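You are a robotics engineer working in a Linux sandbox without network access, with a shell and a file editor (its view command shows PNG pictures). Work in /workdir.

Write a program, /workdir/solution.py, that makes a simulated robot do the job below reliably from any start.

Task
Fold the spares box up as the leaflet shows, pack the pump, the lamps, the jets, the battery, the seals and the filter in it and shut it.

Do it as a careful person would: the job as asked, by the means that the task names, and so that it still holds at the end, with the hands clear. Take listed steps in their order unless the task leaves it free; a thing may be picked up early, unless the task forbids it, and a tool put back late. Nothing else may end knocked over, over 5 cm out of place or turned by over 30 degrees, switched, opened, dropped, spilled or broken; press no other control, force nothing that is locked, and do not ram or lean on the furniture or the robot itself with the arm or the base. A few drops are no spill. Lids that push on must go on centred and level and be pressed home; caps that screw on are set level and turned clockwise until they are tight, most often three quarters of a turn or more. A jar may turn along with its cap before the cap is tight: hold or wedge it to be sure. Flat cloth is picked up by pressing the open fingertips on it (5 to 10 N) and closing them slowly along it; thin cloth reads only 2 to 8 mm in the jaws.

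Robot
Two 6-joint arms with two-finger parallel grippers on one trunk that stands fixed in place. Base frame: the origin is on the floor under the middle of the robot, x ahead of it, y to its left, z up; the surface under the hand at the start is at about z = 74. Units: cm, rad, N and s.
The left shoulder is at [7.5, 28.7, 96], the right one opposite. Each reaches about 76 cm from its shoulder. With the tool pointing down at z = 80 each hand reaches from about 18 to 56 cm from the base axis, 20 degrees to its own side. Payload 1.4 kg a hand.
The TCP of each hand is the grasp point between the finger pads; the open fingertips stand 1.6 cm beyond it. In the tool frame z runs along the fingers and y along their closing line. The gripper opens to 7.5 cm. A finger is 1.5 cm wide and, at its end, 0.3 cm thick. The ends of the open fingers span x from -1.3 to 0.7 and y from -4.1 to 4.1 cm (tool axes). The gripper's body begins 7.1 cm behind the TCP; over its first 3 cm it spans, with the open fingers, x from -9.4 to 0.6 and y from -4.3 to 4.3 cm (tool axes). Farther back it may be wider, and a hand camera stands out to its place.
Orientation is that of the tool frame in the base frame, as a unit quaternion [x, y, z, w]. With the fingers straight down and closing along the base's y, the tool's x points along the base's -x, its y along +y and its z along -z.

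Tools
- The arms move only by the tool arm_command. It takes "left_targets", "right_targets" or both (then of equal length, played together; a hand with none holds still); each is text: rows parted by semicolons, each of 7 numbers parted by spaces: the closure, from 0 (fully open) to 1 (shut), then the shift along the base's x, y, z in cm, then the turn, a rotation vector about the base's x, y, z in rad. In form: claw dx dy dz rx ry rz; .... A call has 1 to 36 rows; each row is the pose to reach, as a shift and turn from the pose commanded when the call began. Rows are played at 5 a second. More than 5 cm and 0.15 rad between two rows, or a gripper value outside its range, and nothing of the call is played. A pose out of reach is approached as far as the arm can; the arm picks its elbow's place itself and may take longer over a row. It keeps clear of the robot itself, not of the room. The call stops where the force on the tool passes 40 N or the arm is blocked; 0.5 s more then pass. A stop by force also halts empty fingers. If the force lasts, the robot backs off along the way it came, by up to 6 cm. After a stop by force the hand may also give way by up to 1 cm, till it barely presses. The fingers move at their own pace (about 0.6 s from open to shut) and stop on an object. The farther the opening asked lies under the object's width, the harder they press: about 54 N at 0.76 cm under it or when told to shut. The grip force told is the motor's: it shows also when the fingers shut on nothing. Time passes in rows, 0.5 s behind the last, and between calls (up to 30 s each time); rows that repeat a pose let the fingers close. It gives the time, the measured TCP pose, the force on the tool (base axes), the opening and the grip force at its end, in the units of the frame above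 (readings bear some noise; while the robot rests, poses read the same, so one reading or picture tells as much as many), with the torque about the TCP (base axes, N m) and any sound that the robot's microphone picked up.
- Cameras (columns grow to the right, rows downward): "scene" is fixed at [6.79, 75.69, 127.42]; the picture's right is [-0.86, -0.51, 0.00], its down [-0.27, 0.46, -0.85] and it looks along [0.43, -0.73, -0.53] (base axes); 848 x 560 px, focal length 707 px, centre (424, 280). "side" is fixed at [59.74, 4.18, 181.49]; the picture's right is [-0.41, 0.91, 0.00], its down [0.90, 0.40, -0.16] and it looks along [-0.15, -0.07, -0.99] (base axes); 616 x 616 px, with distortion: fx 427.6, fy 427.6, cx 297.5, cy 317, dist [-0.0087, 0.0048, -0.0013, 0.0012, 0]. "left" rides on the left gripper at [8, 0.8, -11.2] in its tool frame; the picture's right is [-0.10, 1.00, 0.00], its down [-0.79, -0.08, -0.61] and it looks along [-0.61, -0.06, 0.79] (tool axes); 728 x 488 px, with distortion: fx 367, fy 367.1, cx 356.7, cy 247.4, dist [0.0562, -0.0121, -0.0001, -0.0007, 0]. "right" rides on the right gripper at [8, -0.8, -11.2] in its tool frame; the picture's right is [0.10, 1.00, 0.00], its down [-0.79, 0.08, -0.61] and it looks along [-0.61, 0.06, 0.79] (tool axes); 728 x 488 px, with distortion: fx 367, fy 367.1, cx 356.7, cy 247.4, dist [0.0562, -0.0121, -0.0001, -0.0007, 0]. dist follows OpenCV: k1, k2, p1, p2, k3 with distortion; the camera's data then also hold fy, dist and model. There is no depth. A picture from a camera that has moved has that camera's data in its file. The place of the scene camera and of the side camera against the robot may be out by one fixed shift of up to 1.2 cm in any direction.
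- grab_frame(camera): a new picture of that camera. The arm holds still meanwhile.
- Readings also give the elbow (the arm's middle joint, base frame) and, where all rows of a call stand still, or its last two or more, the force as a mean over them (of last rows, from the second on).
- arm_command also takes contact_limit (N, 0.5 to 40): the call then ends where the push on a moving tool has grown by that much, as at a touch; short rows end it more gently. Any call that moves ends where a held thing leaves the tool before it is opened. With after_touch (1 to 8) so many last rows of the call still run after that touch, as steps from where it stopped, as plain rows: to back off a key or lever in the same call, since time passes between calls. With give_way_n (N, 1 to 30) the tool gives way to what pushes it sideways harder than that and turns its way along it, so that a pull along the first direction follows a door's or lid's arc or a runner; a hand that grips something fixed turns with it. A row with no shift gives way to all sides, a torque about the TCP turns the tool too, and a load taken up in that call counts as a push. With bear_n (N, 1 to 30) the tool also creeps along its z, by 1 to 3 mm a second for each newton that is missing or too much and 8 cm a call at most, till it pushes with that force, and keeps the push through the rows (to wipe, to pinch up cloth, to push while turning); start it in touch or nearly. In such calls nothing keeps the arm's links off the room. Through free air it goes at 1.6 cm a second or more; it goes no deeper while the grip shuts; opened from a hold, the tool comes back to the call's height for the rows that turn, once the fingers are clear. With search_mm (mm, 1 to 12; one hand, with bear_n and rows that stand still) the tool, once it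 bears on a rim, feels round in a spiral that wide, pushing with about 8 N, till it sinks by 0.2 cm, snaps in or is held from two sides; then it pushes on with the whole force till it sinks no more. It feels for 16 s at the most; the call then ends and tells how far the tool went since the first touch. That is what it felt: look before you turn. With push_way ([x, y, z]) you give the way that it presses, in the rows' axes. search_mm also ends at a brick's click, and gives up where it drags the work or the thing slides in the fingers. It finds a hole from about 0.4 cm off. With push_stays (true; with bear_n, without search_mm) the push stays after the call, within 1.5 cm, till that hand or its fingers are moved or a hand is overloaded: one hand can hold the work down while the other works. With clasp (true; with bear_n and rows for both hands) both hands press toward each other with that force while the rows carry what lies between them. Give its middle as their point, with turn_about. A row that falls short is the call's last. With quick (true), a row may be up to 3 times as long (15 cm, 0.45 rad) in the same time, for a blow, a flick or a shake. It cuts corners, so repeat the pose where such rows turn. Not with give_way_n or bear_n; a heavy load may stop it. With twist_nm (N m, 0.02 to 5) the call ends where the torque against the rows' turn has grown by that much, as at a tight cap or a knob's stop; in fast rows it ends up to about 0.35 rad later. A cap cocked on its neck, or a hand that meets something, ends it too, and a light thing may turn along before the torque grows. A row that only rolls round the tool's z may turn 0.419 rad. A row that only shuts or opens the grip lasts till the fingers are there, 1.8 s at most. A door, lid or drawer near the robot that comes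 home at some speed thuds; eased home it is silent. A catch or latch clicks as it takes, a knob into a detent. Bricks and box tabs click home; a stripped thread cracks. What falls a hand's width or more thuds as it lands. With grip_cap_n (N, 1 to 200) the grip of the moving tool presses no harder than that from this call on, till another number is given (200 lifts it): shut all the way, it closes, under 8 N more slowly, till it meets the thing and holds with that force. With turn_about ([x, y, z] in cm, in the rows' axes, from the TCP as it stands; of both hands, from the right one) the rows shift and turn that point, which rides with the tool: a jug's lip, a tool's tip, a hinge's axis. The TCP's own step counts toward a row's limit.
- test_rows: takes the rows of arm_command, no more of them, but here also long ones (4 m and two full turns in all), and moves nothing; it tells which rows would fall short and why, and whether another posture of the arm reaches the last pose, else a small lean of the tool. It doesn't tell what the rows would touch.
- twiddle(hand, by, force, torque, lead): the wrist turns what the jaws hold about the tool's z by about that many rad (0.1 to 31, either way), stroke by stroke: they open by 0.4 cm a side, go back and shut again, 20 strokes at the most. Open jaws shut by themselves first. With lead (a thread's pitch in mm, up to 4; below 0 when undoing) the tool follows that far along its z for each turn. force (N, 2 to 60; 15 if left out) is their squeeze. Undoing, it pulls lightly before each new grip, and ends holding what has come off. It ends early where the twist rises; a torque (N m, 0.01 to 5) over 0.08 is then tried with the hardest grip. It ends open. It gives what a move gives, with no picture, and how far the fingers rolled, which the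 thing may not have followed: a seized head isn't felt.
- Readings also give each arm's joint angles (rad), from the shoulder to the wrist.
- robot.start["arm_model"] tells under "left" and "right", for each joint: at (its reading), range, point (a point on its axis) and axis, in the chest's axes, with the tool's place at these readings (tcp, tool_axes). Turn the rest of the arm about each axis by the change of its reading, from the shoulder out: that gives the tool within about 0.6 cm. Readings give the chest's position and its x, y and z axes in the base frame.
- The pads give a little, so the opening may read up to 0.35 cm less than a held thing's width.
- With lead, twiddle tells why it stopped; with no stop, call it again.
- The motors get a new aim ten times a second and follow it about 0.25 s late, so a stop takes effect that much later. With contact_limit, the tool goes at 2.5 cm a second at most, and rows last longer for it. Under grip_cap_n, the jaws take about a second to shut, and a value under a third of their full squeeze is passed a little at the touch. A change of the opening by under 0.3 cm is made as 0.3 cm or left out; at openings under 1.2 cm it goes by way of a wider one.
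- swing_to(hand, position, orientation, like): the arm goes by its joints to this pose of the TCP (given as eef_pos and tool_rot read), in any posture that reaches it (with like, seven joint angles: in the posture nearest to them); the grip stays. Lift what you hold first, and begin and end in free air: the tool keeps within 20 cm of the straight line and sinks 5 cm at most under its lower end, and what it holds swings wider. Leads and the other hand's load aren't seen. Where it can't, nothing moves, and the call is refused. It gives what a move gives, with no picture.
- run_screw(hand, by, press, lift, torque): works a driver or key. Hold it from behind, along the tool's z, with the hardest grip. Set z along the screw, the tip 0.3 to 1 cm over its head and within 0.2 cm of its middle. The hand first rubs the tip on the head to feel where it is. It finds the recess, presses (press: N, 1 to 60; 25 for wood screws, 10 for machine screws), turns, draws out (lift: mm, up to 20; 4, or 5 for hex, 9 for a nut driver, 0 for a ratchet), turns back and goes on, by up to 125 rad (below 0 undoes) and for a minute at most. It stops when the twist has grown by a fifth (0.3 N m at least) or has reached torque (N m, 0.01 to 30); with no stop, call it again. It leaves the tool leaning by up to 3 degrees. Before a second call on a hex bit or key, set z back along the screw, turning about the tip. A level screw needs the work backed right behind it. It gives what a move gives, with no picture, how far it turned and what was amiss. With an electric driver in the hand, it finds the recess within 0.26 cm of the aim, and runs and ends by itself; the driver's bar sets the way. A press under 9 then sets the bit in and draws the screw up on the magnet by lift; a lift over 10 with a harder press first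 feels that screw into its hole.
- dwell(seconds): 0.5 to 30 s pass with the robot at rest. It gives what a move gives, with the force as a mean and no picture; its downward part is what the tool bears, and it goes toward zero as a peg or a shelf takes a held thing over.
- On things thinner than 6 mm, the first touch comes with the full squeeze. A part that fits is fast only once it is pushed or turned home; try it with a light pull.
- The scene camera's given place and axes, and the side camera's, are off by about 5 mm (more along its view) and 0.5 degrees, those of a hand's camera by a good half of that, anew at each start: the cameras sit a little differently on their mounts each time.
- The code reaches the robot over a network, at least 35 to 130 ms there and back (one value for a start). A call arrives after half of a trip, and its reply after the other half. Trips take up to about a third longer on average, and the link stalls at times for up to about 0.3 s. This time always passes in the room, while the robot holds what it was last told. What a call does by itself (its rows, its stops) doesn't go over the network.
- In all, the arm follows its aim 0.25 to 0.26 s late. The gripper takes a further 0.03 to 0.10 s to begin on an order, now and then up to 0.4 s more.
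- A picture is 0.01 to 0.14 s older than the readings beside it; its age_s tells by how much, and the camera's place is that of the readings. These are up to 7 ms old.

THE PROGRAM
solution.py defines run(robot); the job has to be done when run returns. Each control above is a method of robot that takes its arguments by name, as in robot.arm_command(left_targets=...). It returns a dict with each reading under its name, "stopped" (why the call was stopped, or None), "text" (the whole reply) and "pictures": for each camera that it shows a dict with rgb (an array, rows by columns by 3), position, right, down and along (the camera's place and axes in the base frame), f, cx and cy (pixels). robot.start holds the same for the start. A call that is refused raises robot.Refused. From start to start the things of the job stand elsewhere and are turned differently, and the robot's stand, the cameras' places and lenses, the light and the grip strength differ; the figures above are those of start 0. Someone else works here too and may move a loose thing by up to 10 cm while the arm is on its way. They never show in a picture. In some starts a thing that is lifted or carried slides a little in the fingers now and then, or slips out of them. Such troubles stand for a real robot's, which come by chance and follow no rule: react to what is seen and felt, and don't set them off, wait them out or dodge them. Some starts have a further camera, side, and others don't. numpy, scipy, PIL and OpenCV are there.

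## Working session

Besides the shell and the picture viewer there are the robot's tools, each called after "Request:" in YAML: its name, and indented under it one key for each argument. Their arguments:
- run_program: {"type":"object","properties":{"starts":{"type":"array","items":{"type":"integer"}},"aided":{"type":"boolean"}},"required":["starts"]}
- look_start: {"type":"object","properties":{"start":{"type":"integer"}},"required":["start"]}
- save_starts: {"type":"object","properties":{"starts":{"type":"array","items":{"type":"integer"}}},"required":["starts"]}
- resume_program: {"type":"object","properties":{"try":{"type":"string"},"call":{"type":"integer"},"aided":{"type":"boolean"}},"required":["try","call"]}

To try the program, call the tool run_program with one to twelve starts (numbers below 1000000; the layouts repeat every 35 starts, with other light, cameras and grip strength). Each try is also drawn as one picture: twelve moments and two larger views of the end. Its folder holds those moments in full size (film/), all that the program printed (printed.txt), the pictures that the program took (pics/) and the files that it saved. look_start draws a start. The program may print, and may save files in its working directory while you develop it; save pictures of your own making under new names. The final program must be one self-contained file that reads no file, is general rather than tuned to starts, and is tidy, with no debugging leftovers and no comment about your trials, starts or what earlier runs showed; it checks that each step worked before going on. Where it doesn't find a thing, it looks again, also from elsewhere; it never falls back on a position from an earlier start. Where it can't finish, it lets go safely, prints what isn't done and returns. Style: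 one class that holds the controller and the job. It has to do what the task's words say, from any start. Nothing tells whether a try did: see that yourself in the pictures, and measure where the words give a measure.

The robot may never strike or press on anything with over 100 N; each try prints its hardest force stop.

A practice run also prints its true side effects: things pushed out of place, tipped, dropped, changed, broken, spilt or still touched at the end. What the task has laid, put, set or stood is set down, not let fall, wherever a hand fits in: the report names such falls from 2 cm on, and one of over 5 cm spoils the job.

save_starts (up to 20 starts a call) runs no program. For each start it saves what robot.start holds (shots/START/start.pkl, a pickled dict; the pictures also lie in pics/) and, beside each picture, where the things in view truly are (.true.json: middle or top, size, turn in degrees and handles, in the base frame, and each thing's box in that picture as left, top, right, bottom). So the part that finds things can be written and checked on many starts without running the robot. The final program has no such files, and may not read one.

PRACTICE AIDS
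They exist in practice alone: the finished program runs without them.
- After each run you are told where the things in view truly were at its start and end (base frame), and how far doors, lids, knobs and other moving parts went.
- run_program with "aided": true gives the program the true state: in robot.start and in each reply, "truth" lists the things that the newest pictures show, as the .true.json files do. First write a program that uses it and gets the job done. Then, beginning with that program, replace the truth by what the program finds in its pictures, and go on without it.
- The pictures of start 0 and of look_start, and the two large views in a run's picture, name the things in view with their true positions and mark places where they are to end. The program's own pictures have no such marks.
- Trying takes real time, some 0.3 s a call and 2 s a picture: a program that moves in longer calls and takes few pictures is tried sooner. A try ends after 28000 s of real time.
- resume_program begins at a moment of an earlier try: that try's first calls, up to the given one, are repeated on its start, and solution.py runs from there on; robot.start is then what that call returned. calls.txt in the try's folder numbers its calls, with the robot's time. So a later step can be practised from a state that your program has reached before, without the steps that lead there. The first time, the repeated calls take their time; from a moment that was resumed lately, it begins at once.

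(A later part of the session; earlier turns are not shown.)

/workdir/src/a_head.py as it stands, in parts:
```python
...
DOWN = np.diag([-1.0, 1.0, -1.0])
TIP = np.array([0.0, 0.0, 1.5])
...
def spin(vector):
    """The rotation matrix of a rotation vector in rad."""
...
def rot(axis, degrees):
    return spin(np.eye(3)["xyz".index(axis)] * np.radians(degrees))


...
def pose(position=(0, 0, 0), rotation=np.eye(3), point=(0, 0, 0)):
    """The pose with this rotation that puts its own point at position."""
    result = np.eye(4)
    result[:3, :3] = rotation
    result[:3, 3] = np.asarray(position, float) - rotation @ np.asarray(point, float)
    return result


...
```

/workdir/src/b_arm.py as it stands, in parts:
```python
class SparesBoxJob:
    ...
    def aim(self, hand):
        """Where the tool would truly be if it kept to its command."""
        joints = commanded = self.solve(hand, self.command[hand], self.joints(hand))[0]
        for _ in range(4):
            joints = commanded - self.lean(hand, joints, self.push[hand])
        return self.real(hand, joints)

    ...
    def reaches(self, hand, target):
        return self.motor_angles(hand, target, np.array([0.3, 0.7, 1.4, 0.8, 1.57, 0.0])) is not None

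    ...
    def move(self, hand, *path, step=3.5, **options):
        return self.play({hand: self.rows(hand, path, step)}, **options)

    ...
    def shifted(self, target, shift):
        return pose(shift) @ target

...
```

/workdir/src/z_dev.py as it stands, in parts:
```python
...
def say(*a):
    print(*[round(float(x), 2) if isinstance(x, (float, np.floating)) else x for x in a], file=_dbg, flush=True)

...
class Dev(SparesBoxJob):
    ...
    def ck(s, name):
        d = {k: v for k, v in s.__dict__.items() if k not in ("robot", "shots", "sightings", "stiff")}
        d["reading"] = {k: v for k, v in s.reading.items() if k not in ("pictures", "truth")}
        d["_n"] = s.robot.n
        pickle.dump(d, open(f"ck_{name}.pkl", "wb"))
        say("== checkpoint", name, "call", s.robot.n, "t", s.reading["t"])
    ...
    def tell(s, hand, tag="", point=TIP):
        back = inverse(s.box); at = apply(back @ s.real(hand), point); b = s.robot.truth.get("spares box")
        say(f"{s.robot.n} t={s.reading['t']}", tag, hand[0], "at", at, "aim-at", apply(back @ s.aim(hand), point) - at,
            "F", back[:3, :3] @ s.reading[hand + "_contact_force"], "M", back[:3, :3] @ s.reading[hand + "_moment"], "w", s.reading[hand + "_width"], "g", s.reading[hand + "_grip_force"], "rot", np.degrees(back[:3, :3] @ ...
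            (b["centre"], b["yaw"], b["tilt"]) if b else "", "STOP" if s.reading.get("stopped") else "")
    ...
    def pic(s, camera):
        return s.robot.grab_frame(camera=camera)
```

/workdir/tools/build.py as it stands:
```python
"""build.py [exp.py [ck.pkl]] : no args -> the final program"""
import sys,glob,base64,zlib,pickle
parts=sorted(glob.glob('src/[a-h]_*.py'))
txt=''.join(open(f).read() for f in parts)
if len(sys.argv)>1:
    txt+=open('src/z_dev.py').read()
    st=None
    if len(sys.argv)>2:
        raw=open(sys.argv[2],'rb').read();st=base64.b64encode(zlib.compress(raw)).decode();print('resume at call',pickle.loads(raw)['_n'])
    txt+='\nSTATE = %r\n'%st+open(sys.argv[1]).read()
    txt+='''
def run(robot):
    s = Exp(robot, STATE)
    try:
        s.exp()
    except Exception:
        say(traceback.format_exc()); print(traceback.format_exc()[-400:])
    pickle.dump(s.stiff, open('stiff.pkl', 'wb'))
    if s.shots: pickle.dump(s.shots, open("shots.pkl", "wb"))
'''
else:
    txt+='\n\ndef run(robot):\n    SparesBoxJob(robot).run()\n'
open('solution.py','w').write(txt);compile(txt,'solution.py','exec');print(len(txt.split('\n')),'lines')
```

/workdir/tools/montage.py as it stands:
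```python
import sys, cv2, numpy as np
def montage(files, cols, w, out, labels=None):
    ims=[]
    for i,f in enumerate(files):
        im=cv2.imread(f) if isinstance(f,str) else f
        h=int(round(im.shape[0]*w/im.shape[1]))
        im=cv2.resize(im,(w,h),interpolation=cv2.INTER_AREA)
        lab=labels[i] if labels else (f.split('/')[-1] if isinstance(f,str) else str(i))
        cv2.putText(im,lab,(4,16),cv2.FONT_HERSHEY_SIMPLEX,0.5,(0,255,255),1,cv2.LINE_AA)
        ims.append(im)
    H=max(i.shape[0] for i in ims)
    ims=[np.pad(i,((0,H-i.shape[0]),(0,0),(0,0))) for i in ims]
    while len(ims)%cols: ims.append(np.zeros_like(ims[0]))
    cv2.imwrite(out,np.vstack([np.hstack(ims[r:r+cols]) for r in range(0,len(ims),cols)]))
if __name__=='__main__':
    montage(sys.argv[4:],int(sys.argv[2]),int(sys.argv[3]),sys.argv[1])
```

View /workdir/tmp/m.png

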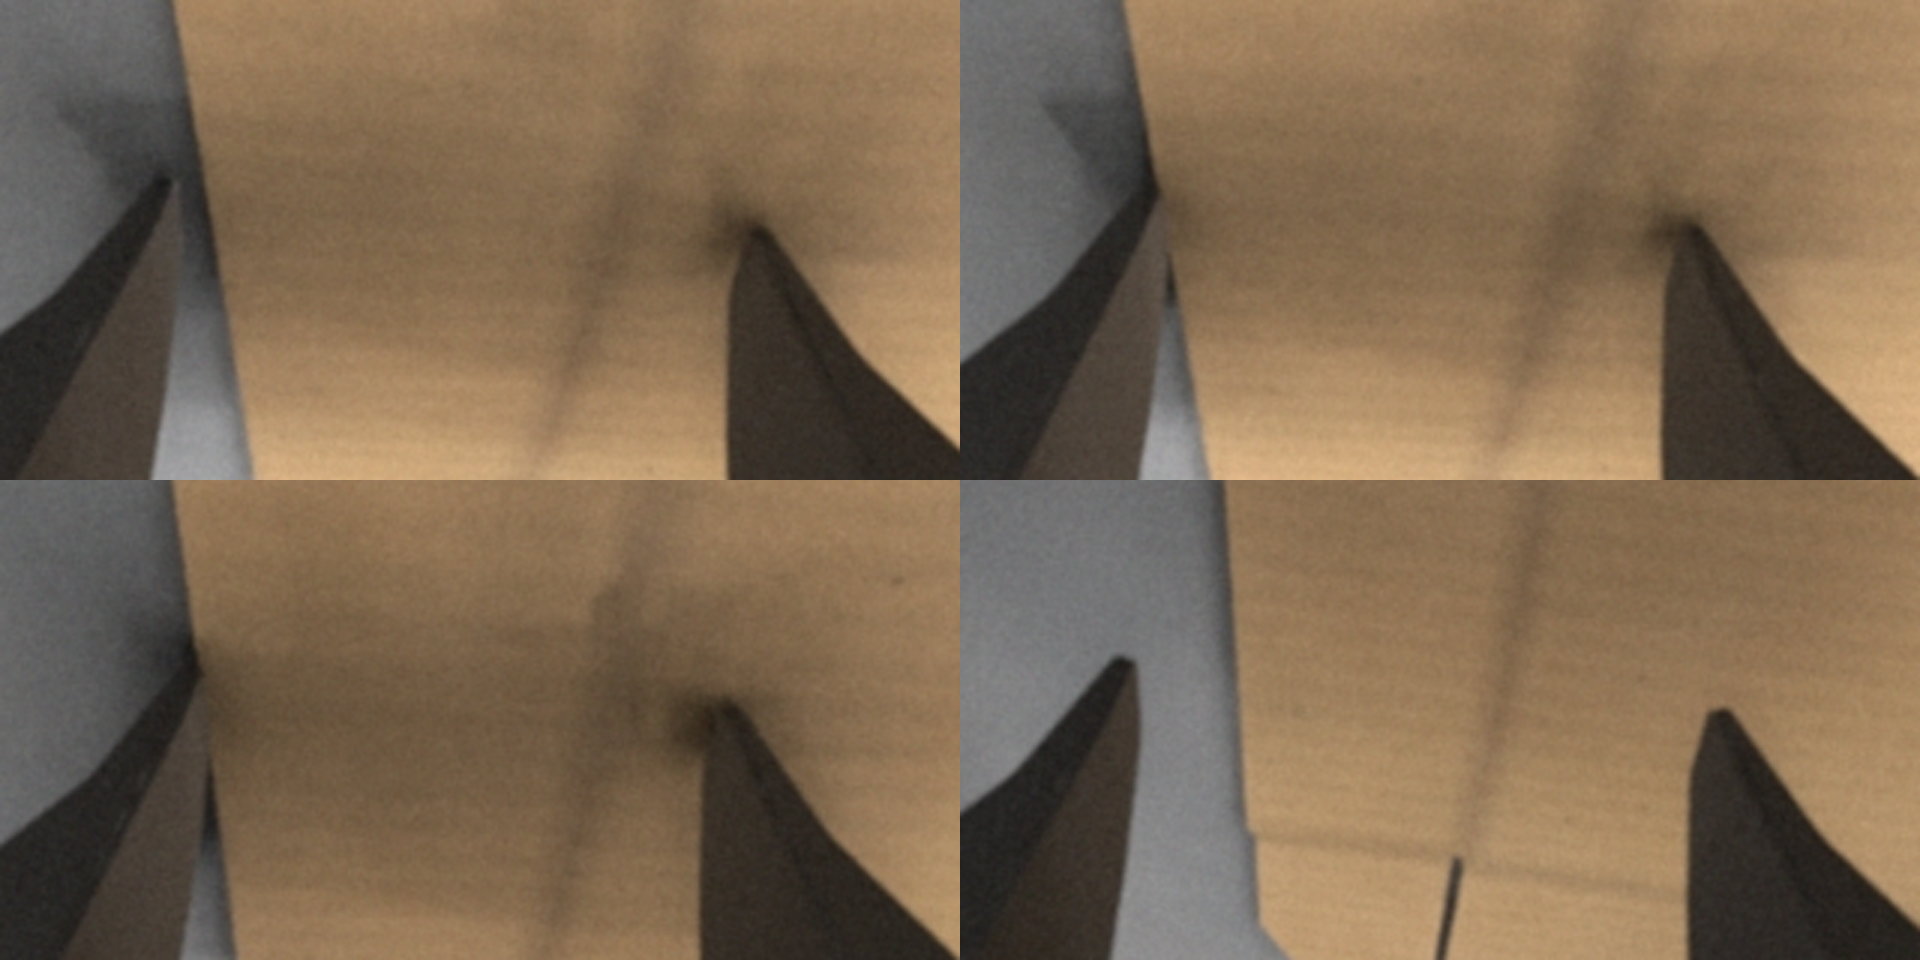

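```bash
cd /workdir; cat > exp/x4.py <<'E'
class Exp(Dev):
    def pry(s,h,c,u,L,R0,angles,P=20,N=8,Tf=lambda a:1):
        B=s.box;u=np.array([*u,0.]);c=np.array([*c,0.3]);ax=np.cross(u,(0,0,1))
        sg=np.sign(R0[:,1]@u)
        inner=c+u*(L+0.5-7.5)
        def W(a,P,T,w):
            R=spin(ax*np.radians(a-2.3))@R0
            T_=B@pose(inner,R,(0.3,-sg*w/2,1.55))
            d=T_[:3,:3]@(0,-sg*w/2,0)
            return T_,np.r_[0,0,T-P,np.cross(d,(0,0,-P))+np.cross(-d,(0,0,T))]
        pt=lambda w:(0.3,sg*w/2,1.55)
        s.move(h,0,s.shifted(W(0,0,0,7.5)[0],(0,0,7)),s.shifted(W(0,0,0,7.5)[0],(0,0,2)));s.tell(h,'',pt(7.5))
        s.move(h,W(0,P/2,-4,7.5),step=0.7);s.tell(h,'touch',pt(7.5))
        s.move(h,0.6,W(0,P,-2,7.2),step=0.7,grip_cap_n=N);s.pic(h);s.tell(h,'press',pt(s.reading[h+'_width']))
        for a in angles:
            w=s.reading[h+'_width']
            if w<4: break
            s.move(h,W(a,P,Tf(a),w),step=1);s.tell(h,'up%d'%a,pt(w))
        s.pic(h)
        s.move(h,0,W(a,0,0,w));s.tell(h,'open',pt(7.5))
        s.move(h,s.shifted(s.aim(h),(0,0,6)));s.pic(h);s.tell(h,'off',pt(7.5))
    def exp(s):
        s.pry('right',(12.4,-7.83),(0,-1),5.89,rot('y',-8)@DOWN,range(0,45,4))
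        s.reading=s.robot.dwell(seconds=10);s.tell('right')
        s.pry('right',(0,-14.15),(0,-1),5.0,DOWN,range(0,30,2),P=22,N=10,Tf=lambda a:min(5,1+a/3))
E
python3 tools/build.py exp/x4.py runs/010_start10/ck_cal.pkl
```

```text
resume at call 31
746 lines
```

Request:
resume_program:
  try: "runs/010_start10"
  call: 31
  aided: true

```text
start 10: the program ran to its end; ended at 57 s after 12 calls; force stops 0; side effects: spares box right front ear is still touched; picture: runs/017_start10/film.png
truly, at the start (base frame, cm): spares box middle [34.9, 1.3, 74.1], turned -9.0 degrees; pump middle [64.8, 42.1, 75.0], turned -92.0 degrees; spares box inside top [34.9, 1.5, 74.3], turned -9.0 degrees; lamps middle [21.8, 36.0, 74.8], turned 100.0 degrees; jets middle [48.6, 41.2, 74.9], turned -56.0 degrees; battery middle [47.7, -23.5, 75.0], turned -49.0 degrees; seals middle [22.6, -26.4, 74.8], turned 124.0 degrees; filter middle [32.2, -39.1, 75.0], turned -131.0 degrees; spares box left back ear middle [23.9, 13.9, 74.1], turned to 0.0 degrees (shut 90.0, open 0.0); spares box back wall middle [36.5, 12.0, 74.1], turned to -0.0 degrees (shut 90.0, open 0.0); spares box left lid wing middle [26.5, 24.3, 74.1], turned to 0.0 degrees (shut 90.0, open 0.0); spares box lid middle [38.1, 22.2, 74.1], turned to 0.0 degrees (shut 90.0, open 0.0); spares box left side middle [22.2, 3.3, 74.1], turned to 0.0 degrees (shut 90.0, open 0.0); spares box lid flap middle [39.6, 32.0, 74.1], turned to 0.0 degrees (shut 90.0, open 0.0); spares box right back ear middle [49.2, 10.0, 74.1], turned to 0.0 degrees (shut 90.0, open 0.0); spares box right lid wing middle [49.7, 20.8, 74.1], turned to 0.0 degrees (shut 90.0, open 0.0)
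truly, at the end (base frame, cm): spares box middle [34.9, 1.3, 74.2], turned -9.0 degrees; pump middle [64.8, 42.1, 75.0], turned -92.0 degrees; spares box inside top [34.9, 1.4, 74.3], turned -9.0 degrees; lamps middle [21.8, 36.0, 74.8], turned 100.0 degrees; jets middle [48.6, 41.2, 74.9], turned -56.0 degrees; battery middle [47.7, -23.5, 75.0], turned -49.0 degrees; seals middle [22.6, -26.4, 74.8], turned 124.0 degrees; filter middle [32.2, -39.1, 75.0], turned -131.0 degrees; spares box right front ear middle [46.0, -10.9, 75.6], turned to 29.4 degrees (shut 90.0, open 0.0); spares box right side middle [47.6, -0.7, 74.1], turned to -0.1 degrees (shut 90.0, open 0.0); spares box front wall middle [33.3, -9.4, 74.2], turned to 0.1 degrees (shut 90.0, open 0.0); spares box wall top middle [32.8, -12.4, 74.2], turned to -0.0 degrees (shut 90.0, open 0.0); spares box inner wall middle [32.4, -15.3, 74.2], turned to -0.0 degrees (shut 90.0, open 0.0); spares box left lid wing middle [26.5, 24.3, 74.2], turned to -0.0 degrees (shut 90.0, open 0.0); spares box lid flap middle [39.6, 31.9, 74.2], turned to 0.0 degrees (shut 90.0, open 0.0); spares box lid middle [38.1, 22.2, 74.2], turned to 0.0 degrees (shut 90.0, open 0.0)
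truly, parts that move: spares box left back ear turns from 90 (shut) to 0 (open) degrees: 0 at the start, 0 to 0 on the way, 0 at the end; spares box back wall turns from 90 (shut) to 0 (open) degrees: -0 at the start, -0 to -0 on the way, -0 at the end; spares box left lid wing turns from 90 (shut) to 0 (open) degrees: 0 at the start, 0 to 0 on the way, -0 at the end; spares box lid turns from 90 (shut) to 0 (open) degrees: 0 at the start, 0 to 0 on the way, 0 at the end; spares box left side turns from 90 (shut) to 0 (open) degrees: 0 at the start, 0 to 0 on the way, 0 at the end; spares box lid flap turns from 90 (shut) to 0 (open) degrees: 0 at the start, 0 to 0 on the way, 0 at the end; spares box right back ear turns from 90 (shut) to 0 (open) degrees: 0 at the start, 0 to 0 on the way, 0 at the end; spares box right lid wing turns from 90 (shut) to 0 (open) degrees: 0 at the start, 0 to 0 on the way, 0 at the end
'up%d'%a,pt(w))
    ~~~~~~^^^^^^^^^^^^^^^^^^^^^^^^^
  File "solution.py", line 365, in move
    return self.play({hand: self.rows(hand, path, step)}, **options)
                            ~~~~~~~~~^^^^^^^^^^^^^^^^^^
  File "solution.py", line 333, in rows
    raise Unfinished(f"the {hand} hand can't reach {np.round(target[:3, 3])}")
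<run_path>.Unfinished: the right hand can't reach [46. -9. 77.]
```

```bash
cd /workdir; R=$(ls -d runs/* | tail -1); cat $R/dbg.txt | cut -c1-220; python3 tools/montage.py tmp/m.png 3 600 $(ls $R/pics/*right.png | tail -6)
```

```text
32 t=45.7  r at [ 12.68 -14.07   2.22] aim-at [-0.28 -0.14 -0.22] F [ 0.08 -0.49  1.4 ] M [-0.03  0.02  0.02] w 7.49 g 0.0 rot [ 0.4 -0.1  0.2] |  | ([34.9, 1.3, 74.1], -9.0, 0) 
33 t=47.8 touch r at [ 11.59 -15.12   0.06] aim-at [ 0.69  0.82 -0.08] F [ 0.33 -0.15 13.4 ] M [0.51 0.05 0.05] w 7.49 g 0.0 rot [-1.6  1.3  0. ] |  | ([34.9, 1.3, 74.2], -9.0, 0) 
35 t=49.2 press r at [ 11.54 -13.53  -0.17] aim-at [-0.47 -0.67 -0.02] F [-1.26  1.63 23.3 ] M [ 0.6   0.09 -0.02] w 5.82 g 8.0 rot [ 1.4 -1.  -0.2] |  | ([34.9, 1.3, 74.2], -9.0, 0) 
36 t=50.5 up0 r at [ 11.55 -13.42  -0.03] aim-at [ 0.19  0.4  -0.03] F [-0.46 -0.98 18.4 ] M [ 0.6   0.08 -0.04] w 5.82 g 7.3 rot [-0.   1.   0.1] | F+=1 | ([34.9, 1.3, 74.2], -9.0, 0) 
37 t=51.2 up4 r at [ 11.53 -13.37   0.35] aim-at [0.3  0.38 0.03] F [-0.96 -1.67 19.1 ] M [ 0.58  0.06 -0.11] w 5.8 g 6.3 rot [ 0.   0.7 -0.1] | F+=5 | ([34.9, 1.3, 74.2], -9.0, 0) 
38 t=52.1 up8 r at [ 11.54 -13.29   0.84] aim-at [ 0.38  0.4  -0.02] F [-2.59 -2.22 19.  ] M [0.61 0.   0.06] w 5.8 g 6.1 rot [-0.2  0.8 -0.1] | F+=9 | ([34.9, 1.3, 74.2], -9.0, 0) 
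39 t=52.9 up12 r at [ 11.57 -13.18   1.25] aim-at [0.45 0.41 0.  ] F [-1.03 -1.17 23.2 ] M [ 0.63  0.11 -0.13] w 5.8 g 5.4 rot [-0.5  1.5 -0.3] | F+=13 | ([34.9, 1.3, 74.2], -9.0, 0) 
40 t=53.6 up16 r at [ 11.64 -13.07   1.68] aim-at [ 0.47  0.46 -0.01] F [ 0.78  0.22 20.  ] M [ 0.57  0.07 -0.29] w 5.77 g 5.4 rot [-0.2  1.8 -0.2] | F+=16 | ([34.9, 1.3, 74.2], -9.0, 0) 
41 t=55.1 up20 r at [ 11.65 -12.98   2.16] aim-at [ 0.56  0.59 -0.1 ] F [-0.42 -1.18 17.2 ] M [0.47 0.11 0.01] w 5.41 g 12.6 rot [-0.7  1.6 -0.5] | F+=21 | ([34.9, 1.3, 74.2], -9.0, 0) 
42 t=56.1 up24 r at [ 11.6  -12.59   2.48] aim-at [ 0.69  0.75 -0.17] F [-1.96 -3.04 20.8 ] M [ 0.5  -0.05 -0.15] w 5.41 g 12.8 rot [-0.8  1.9 -0.6] | F+=25 | ([34.9, 1.3, 74.2], -9.0, 0) 
43 t=57.2 up28 r at [ 11.63 -12.35   2.88] aim-at [ 0.72  0.72 -0.23] F [-1.64 -2.48 20.2 ] M [ 0.43 -0.   -0.17] w 5.38 g 12.6 rot [-1.3  2.1 -0.7] | F+=29 | ([34.9, 1.3, 74.2], -9.0, 0) 
Traceback (most recent call last):
  File "solution.py", line 741, in run
    s.exp()
    ~~~~~^^
  File "solution.py", line 734, in exp
    s.pry('right',(12.4,-7.83),(0,-1),5.89,rot('y',-8)@DOWN,range(0,45,4))
    ~~~~~^^^^^^^^^^^^^^^^^^^^^^^^^^^^^^^^^^^^^^^^^^^^^^^^^^^^^^^^^^^^^^^^^
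  File "solution.py", line 729, in pry
    s.move(h,W(a,P,Tf(a),w),step=1);s.tell(h,'up%d'%a,pt(w))
    ~~~~~~^^^^^^^^^^^^^^^^^^^^^^^^^
  File "solution.py", line 365, in move
    return self.play({hand: self.rows(hand, path, step)}, **options)
                            ~~~~~~~~~^^^^^^^^^^^^^^^^^^
  File "solution.py", line 333, in rows
    raise Unfinished(f"the {hand} hand can't reach {np.round(target[:3, 3])}")
<run_path>.Unfinished: the right hand can't reach [46. -9. 77.]
```

```bash
cd /workdir; sed -i 's/range(0,45,4))/range(0,29,14))/; s/s.move(h,W(0,P\/2,-4,7.5),step=0.7)/s.move(h,s.shifted(W(0,0,0,7.5)[0],(0,0,-.6)),W(0,P\/2,-4,7.5),step=0.7)/' exp/x4.py; python3 tools/build.py exp/x4.py runs/010_start10/ck_cal.pkl
```

```text
resume at call 31
746 lines
```

Request:
resume_program:
  try: "runs/010_start10"
  call: 31
  aided: true

```text
start 10: the program ran to its end; ended at 56 s after 9 calls; force stops 0; side effects: spares box right side is still touched; spares box right front ear is still touched; picture: runs/018_start10/film.png
truly, at the start (base frame, cm): spares box middle [34.9, 1.3, 74.1], turned -9.0 degrees; pump middle [64.8, 42.1, 75.0], turned -92.0 degrees; spares box inside top [34.9, 1.5, 74.3], turned -9.0 degrees; lamps middle [21.8, 36.0, 74.8], turned 100.0 degrees; jets middle [48.6, 41.2, 74.9], turned -56.0 degrees; battery middle [47.7, -23.5, 75.0], turned -49.0 degrees; seals middle [22.6, -26.4, 74.8], turned 124.0 degrees; filter middle [32.2, -39.1, 75.0], turned -131.0 degrees; spares box left back ear middle [23.9, 13.9, 74.1], turned to 0.0 degrees (shut 90.0, open 0.0); spares box back wall middle [36.5, 12.0, 74.1], turned to -0.0 degrees (shut 90.0, open 0.0); spares box left lid wing middle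 [26.5, 24.3, 74.1], turned to 0.0 degrees (shut 90.0, open 0.0); spares box lid middle [38.1, 22.2, 74.1], turned to 0.0 degrees (shut 90.0, open 0.0); spares box left side middle [22.2, 3.3, 74.1], turned to 0.0 degrees (shut 90.0, open 0.0); spares box lid flap middle [39.6, 32.0, 74.1], turned to 0.0 degrees (shut 90.0, open 0.0); spares box right back ear middle [49.2, 10.0, 74.1], turned to 0.0 degrees (shut 90.0, open 0.0); spares box right lid wing middle [49.7, 20.8, 74.1], turned to 0.0 degrees (shut 90.0, open 0.0)
truly, at the end (base frame, cm): spares box middle [34.9, 1.4, 74.2], turned -8.0 degrees; pump middle [64.8, 42.1, 75.0], turned -92.0 degrees; spares box inside top [34.9, 1.6, 74.3], turned -8.0 degrees; lamps middle [21.8, 36.0, 74.8], turned 100.0 degrees; jets middle [48.6, 41.2, 74.9], turned -56.0 degrees; battery middle [47.7, -23.5, 75.0], turned -49.0 degrees; seals middle [22.6, -26.4, 74.8], turned 124.0 degrees; filter middle [32.2, -39.1, 75.0], turned -131.0 degrees; spares box right front ear middle [46.0, -11.1, 74.5], turned to 6.8 degrees (shut 90.0, open 0.0); spares box right side middle [47.6, -0.5, 74.2], turned to -0.0 degrees (shut 90.0, open 0.0); spares box front wall middle [33.3, -9.3, 74.2], turned to 0.1 degrees (shut 90.0, open 0.0); spares box wall top middle [32.9, -12.3, 74.2], turned to -0.0 degrees (shut 90.0, open 0.0); spares box inner wall middle [32.4, -15.2, 74.2], turned to -0.0 degrees (shut 90.0, open 0.0); spares box left lid wing middle [26.4, 24.4, 74.2], turned to 0.0 degrees (shut 90.0, open 0.0); spares box lid flap middle [39.5, 32.0, 74.2], turned to 0.0 degrees (shut 90.0, open 0.0); spares box lid middle [38.0, 22.3, 74.2], turned to 0.1 degrees (shut 90.0, open 0.0)
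truly, parts that move: spares box left back ear turns from 90 (shut) to 0 (open) degrees: 0 at the start, 0 to 0 on the way, 0 at the end; spares box back wall turns from 90 (shut) to 0 (open) degrees: -0 at the start, -0 to -0 on the way, -0 at the end; spares box left lid wing turns from 90 (shut) to 0 (open) degrees: 0 at the start, 0 to 0 on the way, 0 at the end; spares box lid turns from 90 (shut) to 0 (open) degrees: 0 at the start, 0 to 0.1 on the way, 0.1 at the end; spares box left side turns from 90 (shut) to 0 (open) degrees: 0 at the start, 0 to 0 on the way, 0 at the end; spares box lid flap turns from 90 (shut) to 0 (open) degrees: 0 at the start, 0 to 0 on the way, 0 at the end; spares box right back ear turns from 90 (shut) to 0 (open) degrees: 0 at the start, 0 to 0 on the way, 0 at the end; spares box right lid wing turns from 90 (shut) to 0 (open) degrees: 0 at the start, 0 to 0 on the way, 0 at the end
(7.5))
    ~~~~~~^^^^^^^^^^^^^^^^^^^^^^^^^^^^^^^
  File "solution.py", line 365, in move
    return self.play({hand: self.rows(hand, path, step)}, **options)
                            ~~~~~~~~~^^^^^^^^^^^^^^^^^^
  File "solution.py", line 333, in rows
    raise Unfinished(f"the {hand} hand can't reach {np.round(target[:3, 3])}")
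<run_path>.Unfinished: the right hand can't reach [ 46. -10.  83.]
```

```bash
cd /workdir; R=$(ls -d runs/* | tail -1); cat $R/dbg.txt | cut -c1-220; python3 tools/montage.py tmp/m.png 3 600 $(ls $R/pics/*right.png | tail -6)
```

```text
32 t=45.7  r at [ 12.68 -14.07   2.22] aim-at [-0.28 -0.14 -0.22] F [ 0.08 -0.49  1.4 ] M [-0.03  0.02  0.02] w 7.49 g 0.0 rot [ 0.4 -0.1  0.2] |  | ([34.9, 1.3, 74.1], -9.0, 0) 
33 t=48.2 touch r at [ 12.4  -14.2   -0.03] aim-at [-0.13 -0.1   0.01] F [ 1.63  1.87 12.2 ] M [0.   0.06 0.04] w 7.49 g 0.0 rot [-0.5 -0.8  0.1] |  | ([34.9, 1.3, 74.2], -9.0, 0) 
35 t=49.6 press r at [ 12.37 -13.66  -0.19] aim-at [-1.3  -0.81 -0.01] F [-0.53  1.44 22.  ] M [ 0.42  0.06 -0.04] w 6.37 g 11.9 rot [ 1.2 -3.1 -0.4] |  | ([34.9, 1.3, 74.2], -9.0, 0) 
36 t=50.9 up0 r at [ 12.38 -13.5   -0.04] aim-at [-0.65 -0.08 -0.04] F [-0.41 -1.28 18.5 ] M [ 0.62 -0.03  0.15] w 6.37 g 11.2 rot [ 0.2 -1.4 -0.1] |  | ([34.9, 1.3, 74.2], -9.0, 0) 
37 t=52.2 up14 r at [ 12.35 -13.19   1.4 ] aim-at [-0.29 -0.08  0.18] F [-1.   -1.37 17.8 ] M [ 0.56  0.02 -0.08] w 6.32 g 7.7 rot [ 1.  -0.7  0.1] | F+=14 | ([34.9, 1.3, 74.2], -9.0, 0) 
38 t=54.2 up28 r at [ 12.45 -12.62   3.02] aim-at [-0.11  0.16  0.03] F [ 0.94  0.45 18.4 ] M [ 0.41  0.03 -0.09] w 5.43 g 13.2 rot [-0.3 -0.2  0.1] | F+=28 | ([34.9, 1.4, 74.2], -9.0, 0) 
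40 t=55.9 open r at [ 12.5  -13.84   4.19] aim-at [-0.1   0.9  -0.89] F [2.36 0.47 0.9 ] M [ 0.01  0.   -0.03] w 7.49 g 0.1 rot [-2.4  0.4  0.7] | F+=7 | ([34.9, 1.4, 74.2], -8.0, 0) 
Traceback (most recent call last):
  File "solution.py", line 741, in run
    s.exp()
    ~~~~~^^
  File "solution.py", line 734, in exp
    s.pry('right',(12.4,-7.83),(0,-1),5.89,rot('y',-8)@DOWN,range(0,29,14))
    ~~~~~^^^^^^^^^^^^^^^^^^^^^^^^^^^^^^^^^^^^^^^^^^^^^^^^^^^^^^^^^^^^^^^^^^
  File "solution.py", line 732, in pry
    s.move(h,s.shifted(s.aim(h),(0,0,6)));s.pic(h);s.tell(h,'off',pt(7.5))
    ~~~~~~^^^^^^^^^^^^^^^^^^^^^^^^^^^^^^^
  File "solution.py", line 365, in move
    return self.play({hand: self.rows(hand, path, step)}, **options)
                            ~~~~~~~~~^^^^^^^^^^^^^^^^^^
  File "solution.py", line 333, in rows
    raise Unfinished(f"the {hand} hand can't reach {np.round(target[:3, 3])}")
<run_path>.Unfinished: the right hand can't reach [ 46. -10.  83.]
```

```bash
cd /workdir; python3 - <<'E'
s=open('exp/x4.py').read()
a=s.index("    def exp(s):")
s=s[:a]+'''    def exp(s):
        s.pry('right',(3,-14.15),(0,-1),5.0,DOWN,range(0,30,2),P=24,N=12,Tf=lambda a:min(8,1+a/2.5))
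        s.pry('right',(-3,-14.15),(0,-1),5.0,rot('y',8)@DOWN,range(0,30,2),P=24,N=12,Tf=lambda a:min(8,1+a/2.5))
'''
open('exp/x4.py','w').write(s)
E
python3 tools/build.py exp/x4.py runs/010_start10/ck_cal.pkl
```

```text
resume at call 31
745 lines
```

Request:
resume_program:
  try: "runs/010_start10"
  call: 31
  aided: true

```text
start 10: the program ran to its end; ended at 88 s after 46 calls; force stops 0; side effects: none; picture: runs/019_start10/film.png
truly, at the start (base frame, cm): spares box middle [34.9, 1.3, 74.1], turned -9.0 degrees; pump middle [64.8, 42.1, 75.0], turned -92.0 degrees; spares box inside top [34.9, 1.5, 74.3], turned -9.0 degrees; lamps middle [21.8, 36.0, 74.8], turned 100.0 degrees; jets middle [48.6, 41.2, 74.9], turned -56.0 degrees; battery middle [47.7, -23.5, 75.0], turned -49.0 degrees; seals middle [22.6, -26.4, 74.8], turned 124.0 degrees; filter middle [32.2, -39.1, 75.0], turned -131.0 degrees; spares box left back ear middle [23.9, 13.9, 74.1], turned to 0.0 degrees (shut 90.0, open 0.0); spares box back wall middle [36.5, 12.0, 74.1], turned to -0.0 degrees (shut 90.0, open 0.0); spares box left lid wing middle [26.5, 24.3, 74.1], turned to 0.0 degrees (shut 90.0, open 0.0); spares box lid middle [38.1, 22.2, 74.1], turned to 0.0 degrees (shut 90.0, open 0.0); spares box left side middle [22.2, 3.3, 74.1], turned to 0.0 degrees (shut 90.0, open 0.0); spares box lid flap middle [39.6, 32.0, 74.1], turned to 0.0 degrees (shut 90.0, open 0.0); spares box right back ear middle [49.2, 10.0, 74.1], turned to 0.0 degrees (shut 90.0, open 0.0); spares box right lid wing middle [49.7, 20.8, 74.1], turned to 0.0 degrees (shut 90.0, open 0.0)
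truly, at the end (base frame, cm): spares box middle [35.0, 2.3, 74.2], turned -8.0 degrees; pump middle [64.8, 42.1, 75.0], turned -92.0 degrees; spares box inside top [35.0, 2.5, 74.3], turned -8.0 degrees; lamps middle [21.8, 36.0, 74.8], turned 100.0 degrees; jets middle [48.6, 41.2, 74.9], turned -56.0 degrees; battery middle [47.7, -23.5, 75.0], turned -49.0 degrees; seals middle [22.6, -26.4, 74.8], turned 124.0 degrees; filter middle [32.2, -39.1, 75.0], turned -131.0 degrees; spares box inner wall middle [32.5, -14.2, 74.4], turned to 5.9 degrees (shut 90.0, open 0.0); spares box wall top middle [32.9, -11.3, 74.2], turned to -0.8 degrees (shut 90.0, open 0.0); spares box front wall middle [33.4, -8.4, 74.2], turned to -0.3 degrees (shut 90.0, open 0.0); spares box left front ear middle [20.7, -6.4, 74.2], turned to 0.0 degrees (shut 90.0, open 0.0); spares box right front ear middle [46.0, -10.2, 74.2], turned to 0.0 degrees (shut 90.0, open 0.0); spares box left lid wing middle [26.5, 25.3, 74.2], turned to 0.0 degrees (shut 90.0, open 0.0); spares box lid flap middle [39.5, 33.0, 74.1], turned to -0.0 degrees (shut 90.0, open 0.0); spares box lid middle [38.1, 23.2, 74.1], turned to -0.0 degrees (shut 90.0, open 0.0)
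truly, parts that move: spares box left back ear turns from 90 (shut) to 0 (open) degrees: 0 at the start, 0 to 0 on the way, 0 at the end; spares box back wall turns from 90 (shut) to 0 (open) degrees: -0 at the start, -0 to -0 on the way, -0 at the end; spares box left lid wing turns from 90 (shut) to 0 (open) degrees: 0 at the start, 0 to 0 on the way, 0 at the end; spares box lid turns from 90 (shut) to 0 (open) degrees: 0 at the start, 0 to 0 on the way, -0 at the end; spares box left side turns from 90 (shut) to 0 (open) degrees: 0 at the start, 0 to 0 on the way, 0 at the end; spares box lid flap turns from 90 (shut) to 0 (open) degrees: 0 at the start, 0 to 0 on the way, -0 at the end; spares box right back ear turns from 90 (shut) to 0 (open) degrees: 0 at the start, 0 to 0 on the way, 0 at the end; spares box right lid wing turns from 90 (shut) to 0 (open) degrees: 0 at the start, 0 to 0 on the way, 0 at the end
```

```bash
cd /workdir; R=$(ls -d runs/* | tail -1); cat $R/dbg.txt | cut -c1-220; python3 tools/montage.py tmp/m.png 3 600 $(ls $R/pics/*right.png | tail -6)
```

```text
32 t=45.2  r at [  3.33 -19.49   2.06] aim-at [-0.33 -0.15 -0.06] F [ 0.39 -0.55  1.4 ] M [-0.05  0.01  0.03] w 7.49 g 0.0 rot [-0.  -0.5  0.3] |  | ([34.9, 1.3, 74.1], -9.0, 0) 
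33 t=48.0 touch r at [  3.17 -19.95  -0.18] aim-at [-0.27  0.23  0.18] F [-0.46  1.04 13.6 ] M [ 0.31  0.03 -0.04] w 7.49 g 0.0 rot [-0.6 -0.6 -0.1] |  | ([34.9, 1.3, 74.1], -9.0, 0) 
35 t=49.4 press r at [  3.14 -19.52  -0.24] aim-at [-1.5  -0.78  0.28] F [-1.26  0.31 25.7 ] M [ 0.78  0.05 -0.07] w 6.89 g 8.3 rot [ 1.4 -3.3 -0.6] |  | ([34.9, 1.2, 74.2], -9.0, 0) 
36 t=50.6 up0 r at [  3.14 -19.44  -0.13] aim-at [-0.95 -0.27  0.16] F [ 0.03 -0.2  21.  ] M [ 0.78  0.05 -0.03] w 6.89 g 8.0 rot [ 0.4 -2.1 -0.3] | top=1 | ([34.9, 1.2, 74.2], -9.0, 0) 
37 t=51.6 up2 r at [  3.18 -19.4    0.03] aim-at [-0.81 -0.19  0.25] F [-0.68 -0.81 23.5 ] M [ 0.89  0.04 -0.1 ] w 6.89 g 7.1 rot [ 0.7 -1.9 -0.2] | in=1 top=2 | ([34.9, 1.2, 74.2], -9.0, 0) 
38 t=53.1 up4 r at [  3.15 -19.57   0.35] aim-at [-0.64  0.09  0.18] F [ 0.29  0.75 18.6 ] M [ 0.63  0.05 -0.08] w 6.63 g 9.3 rot [-0.2 -1.6 -0.2] | in=3 top=3 | ([34.9, 1.2, 74.2], -9.0, 0) 
39 t=53.9 up6 r at [  3.15 -19.33   0.61] aim-at [-0.51  0.22  0.14] F [-0.82 -1.24 19.8 ] M [ 0.71  0.02 -0.06] w 6.63 g 8.5 rot [-0.5 -1.1 -0.2] | in=4 top=4 | ([34.9, 1.2, 74.2], -9.0, 0) 
40 t=54.6 up8 r at [  3.2  -19.29   0.87] aim-at [-0.47  0.28  0.11] F [-0.82  0.08 19.4 ] M [ 0.73  0.03 -0.01] w 6.6 g 8.2 rot [-0.7 -1.1 -0.1] | in=5 top=6 | ([34.9, 1.2, 74.2], -9.0, 0) 
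41 t=55.4 up10 r at [  3.16 -19.26   1.1 ] aim-at [-0.35  0.37  0.11] F [-0.41  0.04 17.7 ] M [ 0.67  0.   -0.05] w 6.58 g 7.8 rot [-0.8 -0.9 -0.1] | in=6 top=7 | ([34.9, 1.2, 74.2], -9.0, 0) 
42 t=56.9 up12 r at [  3.21 -19.48   1.48] aim-at [-0.35  0.69 -0.05] F [ 1.06  0.97 16.2 ] M [ 0.57  0.09 -0.06] w 5.69 g 5.8 rot [-2.1 -1.3 -0.1] | in=8 top=7 | ([34.9, 1.3, 74.2], -9.0, 0) 
43 t=57.7 up14 r at [  3.19 -18.97   1.56] aim-at [-0.27  1.15 -0.09] F [-0.64 -3.03 18.4 ] M [ 0.59  0.03 -0.13] w 5.64 g 14.8 rot [-2.6 -0.6 -0.2] | in=11 top=7 | ([34.9, 1.3, 74.2], -9.0, 0) 
44 t=58.4 up16 r at [  3.23 -18.92   1.77] aim-at [-0.28  1.23 -0.13] F [ 0.37 -0.45 16.  ] M [ 0.5   0.01 -0.1 ] w 5.64 g 14.2 rot [-2.4 -0.9 -0.1] | in=12 top=8 | ([34.9, 1.3, 74.2], -9.0, 0) 
45 t=59.2 up18 r at [  3.17 -18.86   1.97] aim-at [-0.21  1.24 -0.13] F [-0.29 -2.07 16.9 ] M [ 0.51 -0.03 -0.18] w 5.62 g 13.6 rot [-2.7 -0.8 -0.1] | in=13 top=9 | ([34.9, 1.3, 74.2], -9.0, 0) 
46 t=60.0 up20 r at [  3.19 -18.73   2.18] aim-at [-0.21  1.2  -0.17] F [-1.57 -0.95 16.5 ] M [ 0.54 -0.01 -0.2 ] w 5.62 g 13.5 rot [-2.7 -0.8  0. ] | in=14 top=10 | ([34.9, 1.3, 74.2], -9.0, 0) 
47 t=60.8 up22 r at [  3.21 -18.6    2.41] aim-at [-0.22  1.15 -0.21] F [-0.47 -2.2  15.  ] M [ 0.48  0.01 -0.1 ] w 5.62 g 12.9 rot [-2.6 -1.2  0.1] | in=15 top=11 | ([34.9, 1.3, 74.2], -9.0, 0) 
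48 t=61.5 up24 r at [  3.19 -18.53   2.56] aim-at [-0.18  1.16 -0.19] F [-0.9  -2.06 16.7 ] M [ 0.44 -0.06 -0.24] w 5.59 g 12.9 rot [-2.5 -0.7  0. ] | in=17 top=11 | ([34.9, 1.3, 74.2], -9.0, 0) 
49 t=62.3 up26 r at [  3.23 -18.35   2.77] aim-at [-0.22  1.1  -0.22] F [-1.25 -1.1  15.2 ] M [ 0.48 -0.02 -0.13] w 5.59 g 11.5 rot [-2.7 -1.   0.1] | in=19 top=11 | ([34.9, 1.3, 74.2], -9.0, 0) 
50 t=63.1 up28 r at [  3.19 -18.22   2.91] aim-at [-0.17  1.06 -0.2 ] F [-1.22 -3.22 15.  ] M [ 0.4  -0.04 -0.15] w 5.56 g 10.2 rot [-2.4 -0.8  0. ] | in=21 top=11 | ([34.9, 1.3, 74.2], -9.0, 0) 
52 t=64.9 open r at [  2.87 -19.16   4.08] aim-at [ 0.13  1.11 -0.94] F [ 1.03 -0.14  2.6 ] M [-0.04 -0.01  0.  ] w 7.46 g 0.1 rot [-2.9  0.8  0.7] | in=4 top=1 | ([35.0, 2.0, 74.2], -8.0, 0) 
54 t=65.9 off r at [  3.45 -18.52   8.93] aim-at [-0.45  0.47  0.21] F [-0.36  0.35  0.1 ] M [-0.01 -0.02  0.01] w 7.46 g 0.1 rot [-1.  -0.4  0.6] | in=4 top=1 | ([35.0, 2.0, 74.2], -8.0, 0) 
55 t=67.9  r at [ -2.9  -19.58   2.28] aim-at [-0.1  -0.07 -0.28] F [-0.64  0.2   1.  ] M [-0.02  0.01 -0.07] w 7.46 g 0.1 rot [ 0.  -0.3  0.1] | in=4 top=1 | ([35.0, 2.0, 74.2], -8.0, 0) 
56 t=70.7 touch r at [ -2.55 -19.68   0.02] aim-at [-0.46  0.01 -0.02] F [-1.56  2.9  14.1 ] M [-0.12 -0.05 -0.09] w 7.46 g 0.0 rot [-0.8 -1.1 -0.4] | in=4 top=1 | ([35.0, 2.0, 74.1], -8.0, 0) 
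58 t=72.1 press r at [ -2.54 -18.8   -0.07] aim-at [-0.7  -0.43  0.12] F [-0.59  1.22 25.1 ] M [ 0.27 -0.19  0.  ] w 6.16 g 8.3 rot [ 0.  -2.  -0.6] | in=4 top=1 | ([35.0, 2.0, 74.2], -8.0, 0) 
59 t=73.1 up0 r at [ -2.67 -18.51  -0.08] aim-at [-0.51 -0.07  0.15] F [-0.31 -1.26 24.  ] M [ 0.83 -0.14  0.03] w 5.88 g 8.0 rot [-0.3 -1.6 -0.2] | in=4 top=1 | ([35.0, 2.0, 74.2], -8.0, 0) 
60 t=73.9 up2 r at [ -2.67 -18.44   0.18] aim-at [-0.44  0.21  0.1 ] F [-0.36 -0.26 23.2 ] M [ 0.8  -0.11  0.06] w 5.85 g 7.2 rot [-0.4 -1.6 -0. ] | in=6 top=1 | ([35.0, 2.0, 74.2], -8.0, 0) 
61 t=75.2 up4 r at [ -2.63 -18.44   0.42] aim-at [-0.44  0.3   0.06] F [-0.91 -0.65 21.  ] M [ 0.62 -0.11  0.  ] w 5.62 g 9.6 rot [-0.8 -1.5  0.2] | in=8 top=3 | ([35.0, 2.0, 74.2], -8.0, 0) 
62 t=76.0 up6 r at [ -2.6  -18.31   0.63] aim-at [-0.42  0.46  0.04] F [ 0.02 -1.41 21.6 ] M [ 0.65 -0.13 -0.04] w 5.62 g 9.2 rot [-0.8 -1.7  0.3] | in=9 top=3 | ([35.0, 2.0, 74.2], -8.0, 0) 
63 t=76.8 up8 r at [ -2.62 -18.28   0.79] aim-at [-0.38  0.49  0.07] F [-0.5  -0.68 19.3 ] M [ 0.63 -0.14 -0.03] w 5.62 g 8.9 rot [-0.8 -1.3  0.2] | in=10 top=4 | ([35.0, 2.0, 74.2], -8.0, 0) 
64 t=77.6 up10 r at [ -2.62 -18.25   1.01] aim-at [-0.36  0.5   0.04] F [-0.49 -1.39 19.5 ] M [ 0.61 -0.18 -0.06] w 5.59 g 8.1 rot [-1.1 -1.   0.3] | in=12 top=6 | ([35.0, 2.0, 74.2], -8.0, 0) 
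65 t=78.4 up12 r at [ -2.65 -18.16   1.27] aim-at [-0.33  0.49 -0.03] F [-0.35 -0.36 18.4 ] M [ 0.54 -0.14 -0.01] w 5.59 g 7.7 rot [-0.9 -1.   0.4] | in=13 top=7 | ([35.0, 2.0, 74.2], -8.0, 0) 
66 t=79.7 up14 r at [ -2.6  -18.4    1.56] aim-at [-0.38  0.78 -0.13] F [ 0.27 -0.46 17.5 ] M [ 0.51 -0.02  0.17] w 4.91 g 7.4 rot [-2.3 -1.4  0.7] | in=14 top=3 | ([35.0, 2.0, 74.2], -8.0, 0) 
67 t=80.5 up16 r at [ -2.66 -17.94   1.66] aim-at [-0.31  1.04 -0.21] F [-0.57 -2.21 16.3 ] M [ 0.45 -0.11 -0.02] w 4.89 g 7.2 rot [-2.3 -0.9  0.7] | in=16 top=3 | ([35.0, 2.0, 74.2], -8.0, 0) 
68 t=81.3 up18 r at [ -2.64 -17.96   1.85] aim-at [-0.33  1.12 -0.24] F [ 1.4 -1.2 17.2] M [ 0.48 -0.12  0.02] w 4.73 g 12.5 rot [-2.6 -1.3  1. ] | in=18 top=2 | ([35.0, 2.0, 74.2], -8.0, 0) 
69 t=82.0 up20 r at [ -2.59 -17.74   2.02] aim-at [-0.36  1.12 -0.29] F [-0.28 -1.46 15.7 ] M [ 0.53 -0.05  0.09] w 4.73 g 13.1 rot [-2.6 -1.1  1. ] | in=19 top=4 | ([35.0, 2.0, 74.2], -8.0, 0) 
70 t=82.8 up22 r at [ -2.55 -17.7    2.19] aim-at [-0.41  1.14 -0.32] F [ 0.63 -2.13 16.4 ] M [ 0.47 -0.19 -0.06] w 4.65 g 9.3 rot [-2.3 -1.2  1.1] | in=20 top=4 | ([35.0, 2.0, 74.2], -8.0, 0) 
71 t=83.6 up24 r at [ -2.59 -17.57   2.4 ] aim-at [-0.35  1.16 -0.41] F [ 0.24 -0.27 14.8 ] M [ 0.48 -0.1   0.02] w 4.65 g 9.0 rot [-2.7 -1.   1.1] | in=22 top=5 | ([35.0, 2.0, 74.2], -8.0, 0) 
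72 t=84.3 up26 r at [ -2.62 -17.49   2.51] aim-at [-0.33  1.15 -0.37] F [ 1.22 -2.64 16.4 ] M [ 0.43 -0.12 -0.04] w 4.65 g 9.2 rot [-2.5 -0.7  1.1] | in=24 top=5 | ([35.0, 2.0, 74.2], -8.0, 0) 
73 t=85.1 up28 r at [ -2.57 -17.33   2.66] aim-at [-0.37  1.06 -0.38] F [ 0.04 -2.22 15.6 ] M [ 0.4  -0.11  0.03] w 4.65 g 9.5 rot [-2.3 -0.9  1.2] | in=25 top=6 | ([35.0, 2.0, 74.2], -8.0, 0) 
75 t=86.8 open r at [ -2.66 -19.6    4.34] aim-at [-0.34  1.98 -1.41] F [ 1.66 -1.56  3.5 ] M [-0.03 -0.07 -0.02] w 7.44 g 0.1 rot [-4.6  0.2  1.6] | in=6 top=-1 | ([35.0, 2.2, 74.2], -8.0, 0) 
77 t=87.7 off r at [ -2.66 -18.21   8.8 ] aim-at [-0.34  0.58  0.13] F [0.41 1.28 0.  ] M [-0.01 -0.01 -0.02] w 7.46 g 0.1 rot [-0.6 -0.2 -0.1] | in=6 top=-1 | ([35.0, 2.3, 74.2], -8.0, 0) 
```

```bash
cd /workdir; python3 - <<'E'
s=open('exp/x4.py').read()
a=s.index("    def exp(s):")
s=s[:a]+'''    def exp(s):
        h='right';B=s.box
        for t in (0,4,8,12):
            if s.reaches(h,B@pose((12,-5,7),rot('z',90)@rot('y',-t)@DOWN,TIP)): break
        say('tilt',t)
        s.pry(h,(10.15,-5),(1,0),5.3,rot('z',90)@rot('y',-t)@DOWN,range(0,33,4),P=22,N=12,Tf=lambda a:min(3,1+a/4))
        RL=rot('z',-70)@rot('y',-20)@DOWN
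        s.move('left',1,B@pose((-2,8,12),RL,TIP),B@pose((2,6,2),RL,TIP))
        s.move('left',B@pose((2,6,0.2),RL,TIP),(B@pose((2,6,0.5),RL,TIP),(0,0,-15)),step=1);s.tell('left','press')
        RR=rot('y',10)@rot('z',90)@rot('y',-20)@DOWN;Y=-5
        pt=(0.5,-3.75,1.5)
        P=lambda *p:B@pose(p,RR,pt)
        s.move(h,P(16.2,Y,4),P(16.2,Y,0),step=1.5);s.tell(h,'down',pt)
        def arc(a,r=4.0): t=np.radians(a);return P(10.15+r*np.cos(t)+0.15*np.sin(t),Y,0.15+r*np.sin(t)-0.15*np.cos(t))
        s.move(h,P(14.5,Y,0),step=.7);s.tell(h,'in',pt)
        s.move(h,P(13.5,Y,0.2),step=.7);s.tell(h,'in',pt)
        s.ck('under')
        for a in (15,30,45,60):
            s.move(h,arc(a,3.3),step=1);s.tell(h,'a%d'%a,pt)
        for top in (75,90,110,130,150):
            s.move(h,*[arc(a) for a in range(60,top+1,5)],step=1);s.tell(h,'top%d'%top,pt);s.pic(h)
            s.move(h,*[arc(a) for a in range(top,29,-10)],step=1.5);s.tell(h,'back',pt)
        s.reading=s.robot.dwell(seconds=10);s.tell(h)
'''
open('exp/x4.py','w').write(s)
E
python3 tools/build.py exp/x4.py runs/010_start10/ck_cal.pkl
```

```text
resume at call 31
765 lines
```

Request:
resume_program:
  try: "runs/010_start10"
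  call: 31
  aided: true

```text
start 10: the program ran to its end; ended at 109 s after 38 calls; force stops 0; side effects: none; picture: runs/020_start10/film.png
truly, at the start (base frame, cm): spares box middle [34.9, 1.3, 74.1], turned -9.0 degrees; pump middle [64.8, 42.1, 75.0], turned -92.0 degrees; spares box inside top [34.9, 1.5, 74.3], turned -9.0 degrees; lamps middle [21.8, 36.0, 74.8], turned 100.0 degrees; jets middle [48.6, 41.2, 74.9], turned -56.0 degrees; battery middle [47.7, -23.5, 75.0], turned -49.0 degrees; seals middle [22.6, -26.4, 74.8], turned 124.0 degrees; filter middle [32.2, -39.1, 75.0], turned -131.0 degrees; spares box left back ear middle [23.9, 13.9, 74.1], turned to 0.0 degrees (shut 90.0, open 0.0); spares box back wall middle [36.5, 12.0, 74.1], turned to -0.0 degrees (shut 90.0, open 0.0); spares box left lid wing middle [26.5, 24.3, 74.1], turned to 0.0 degrees (shut 90.0, open 0.0); spares box lid middle [38.1, 22.2, 74.1], turned to 0.0 degrees (shut 90.0, open 0.0); spares box left side middle [22.2, 3.3, 74.1], turned to 0.0 degrees (shut 90.0, open 0.0); spares box lid flap middle [39.6, 32.0, 74.1], turned to 0.0 degrees (shut 90.0, open 0.0); spares box right back ear middle [49.2, 10.0, 74.1], turned to 0.0 degrees (shut 90.0, open 0.0); spares box right lid wing middle [49.7, 20.8, 74.1], turned to 0.0 degrees (shut 90.0, open 0.0)
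truly, at the end (base frame, cm): spares box middle [33.6, 1.7, 74.2], turned -11.0 degrees; pump middle [64.8, 42.1, 75.0], turned -92.0 degrees; spares box inside top [33.6, 1.9, 74.3], turned -11.0 degrees; lamps middle [21.8, 36.0, 74.8], turned 100.0 degrees; jets middle [48.6, 41.2, 74.9], turned -56.0 degrees; battery middle [47.7, -23.5, 75.0], turned -49.0 degrees; seals middle [22.6, -26.4, 74.8], turned 124.0 degrees; filter middle [32.2, -39.1, 75.0], turned -131.0 degrees; spares box right side middle [46.2, -0.7, 74.2], turned to -0.0 degrees (shut 90.0, open 0.0); spares box right front ear middle [44.1, -11.3, 74.2], turned to 0.0 degrees (shut 90.0, open 0.0); spares box back wall middle [35.6, 12.4, 74.2], turned to -0.0 degrees (shut 90.0, open 0.0); spares box left back ear middle [23.1, 14.7, 74.2], turned to 0.0 degrees (shut 90.0, open 0.0); spares box front wall middle [31.5, -8.9, 74.2], turned to 0.0 degrees (shut 90.0, open 0.0); spares box lid middle [37.6, 22.5, 74.2], turned to 0.0 degrees (shut 90.0, open 0.0); spares box wall top middle [31.0, -11.8, 74.2], turned to -0.0 degrees (shut 90.0, open 0.0); spares box left lid wing middle [26.1, 25.0, 74.2], turned to 0.0 degrees (shut 90.0, open 0.0)
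truly, parts that move: spares box left back ear turns from 90 (shut) to 0 (open) degrees: 0 at the start, 0 to 0 on the way, 0 at the end; spares box back wall turns from 90 (shut) to 0 (open) degrees: -0 at the start, -0 to -0 on the way, -0 at the end; spares box left lid wing turns from 90 (shut) to 0 (open) degrees: 0 at the start, 0 to 0 on the way, 0 at the end; spares box lid turns from 90 (shut) to 0 (open) degrees: 0 at the start, 0 to 0 on the way, 0 at the end; spares box left side turns from 90 (shut) to 0 (open) degrees: 0 at the start, 0 to 0 on the way, 0 at the end; spares box lid flap turns from 90 (shut) to 0 (open) degrees: 0 at the start, 0 to 0 on the way, -0 at the end; spares box right back ear turns from 90 (shut) to 0 (open) degrees: 0 at the start, 0 to 0 on the way, 0 at the end; spares box right lid wing turns from 90 (shut) to 0 (open) degrees: 0 at the start, 0 to 0 on the way, 0 at the end
```

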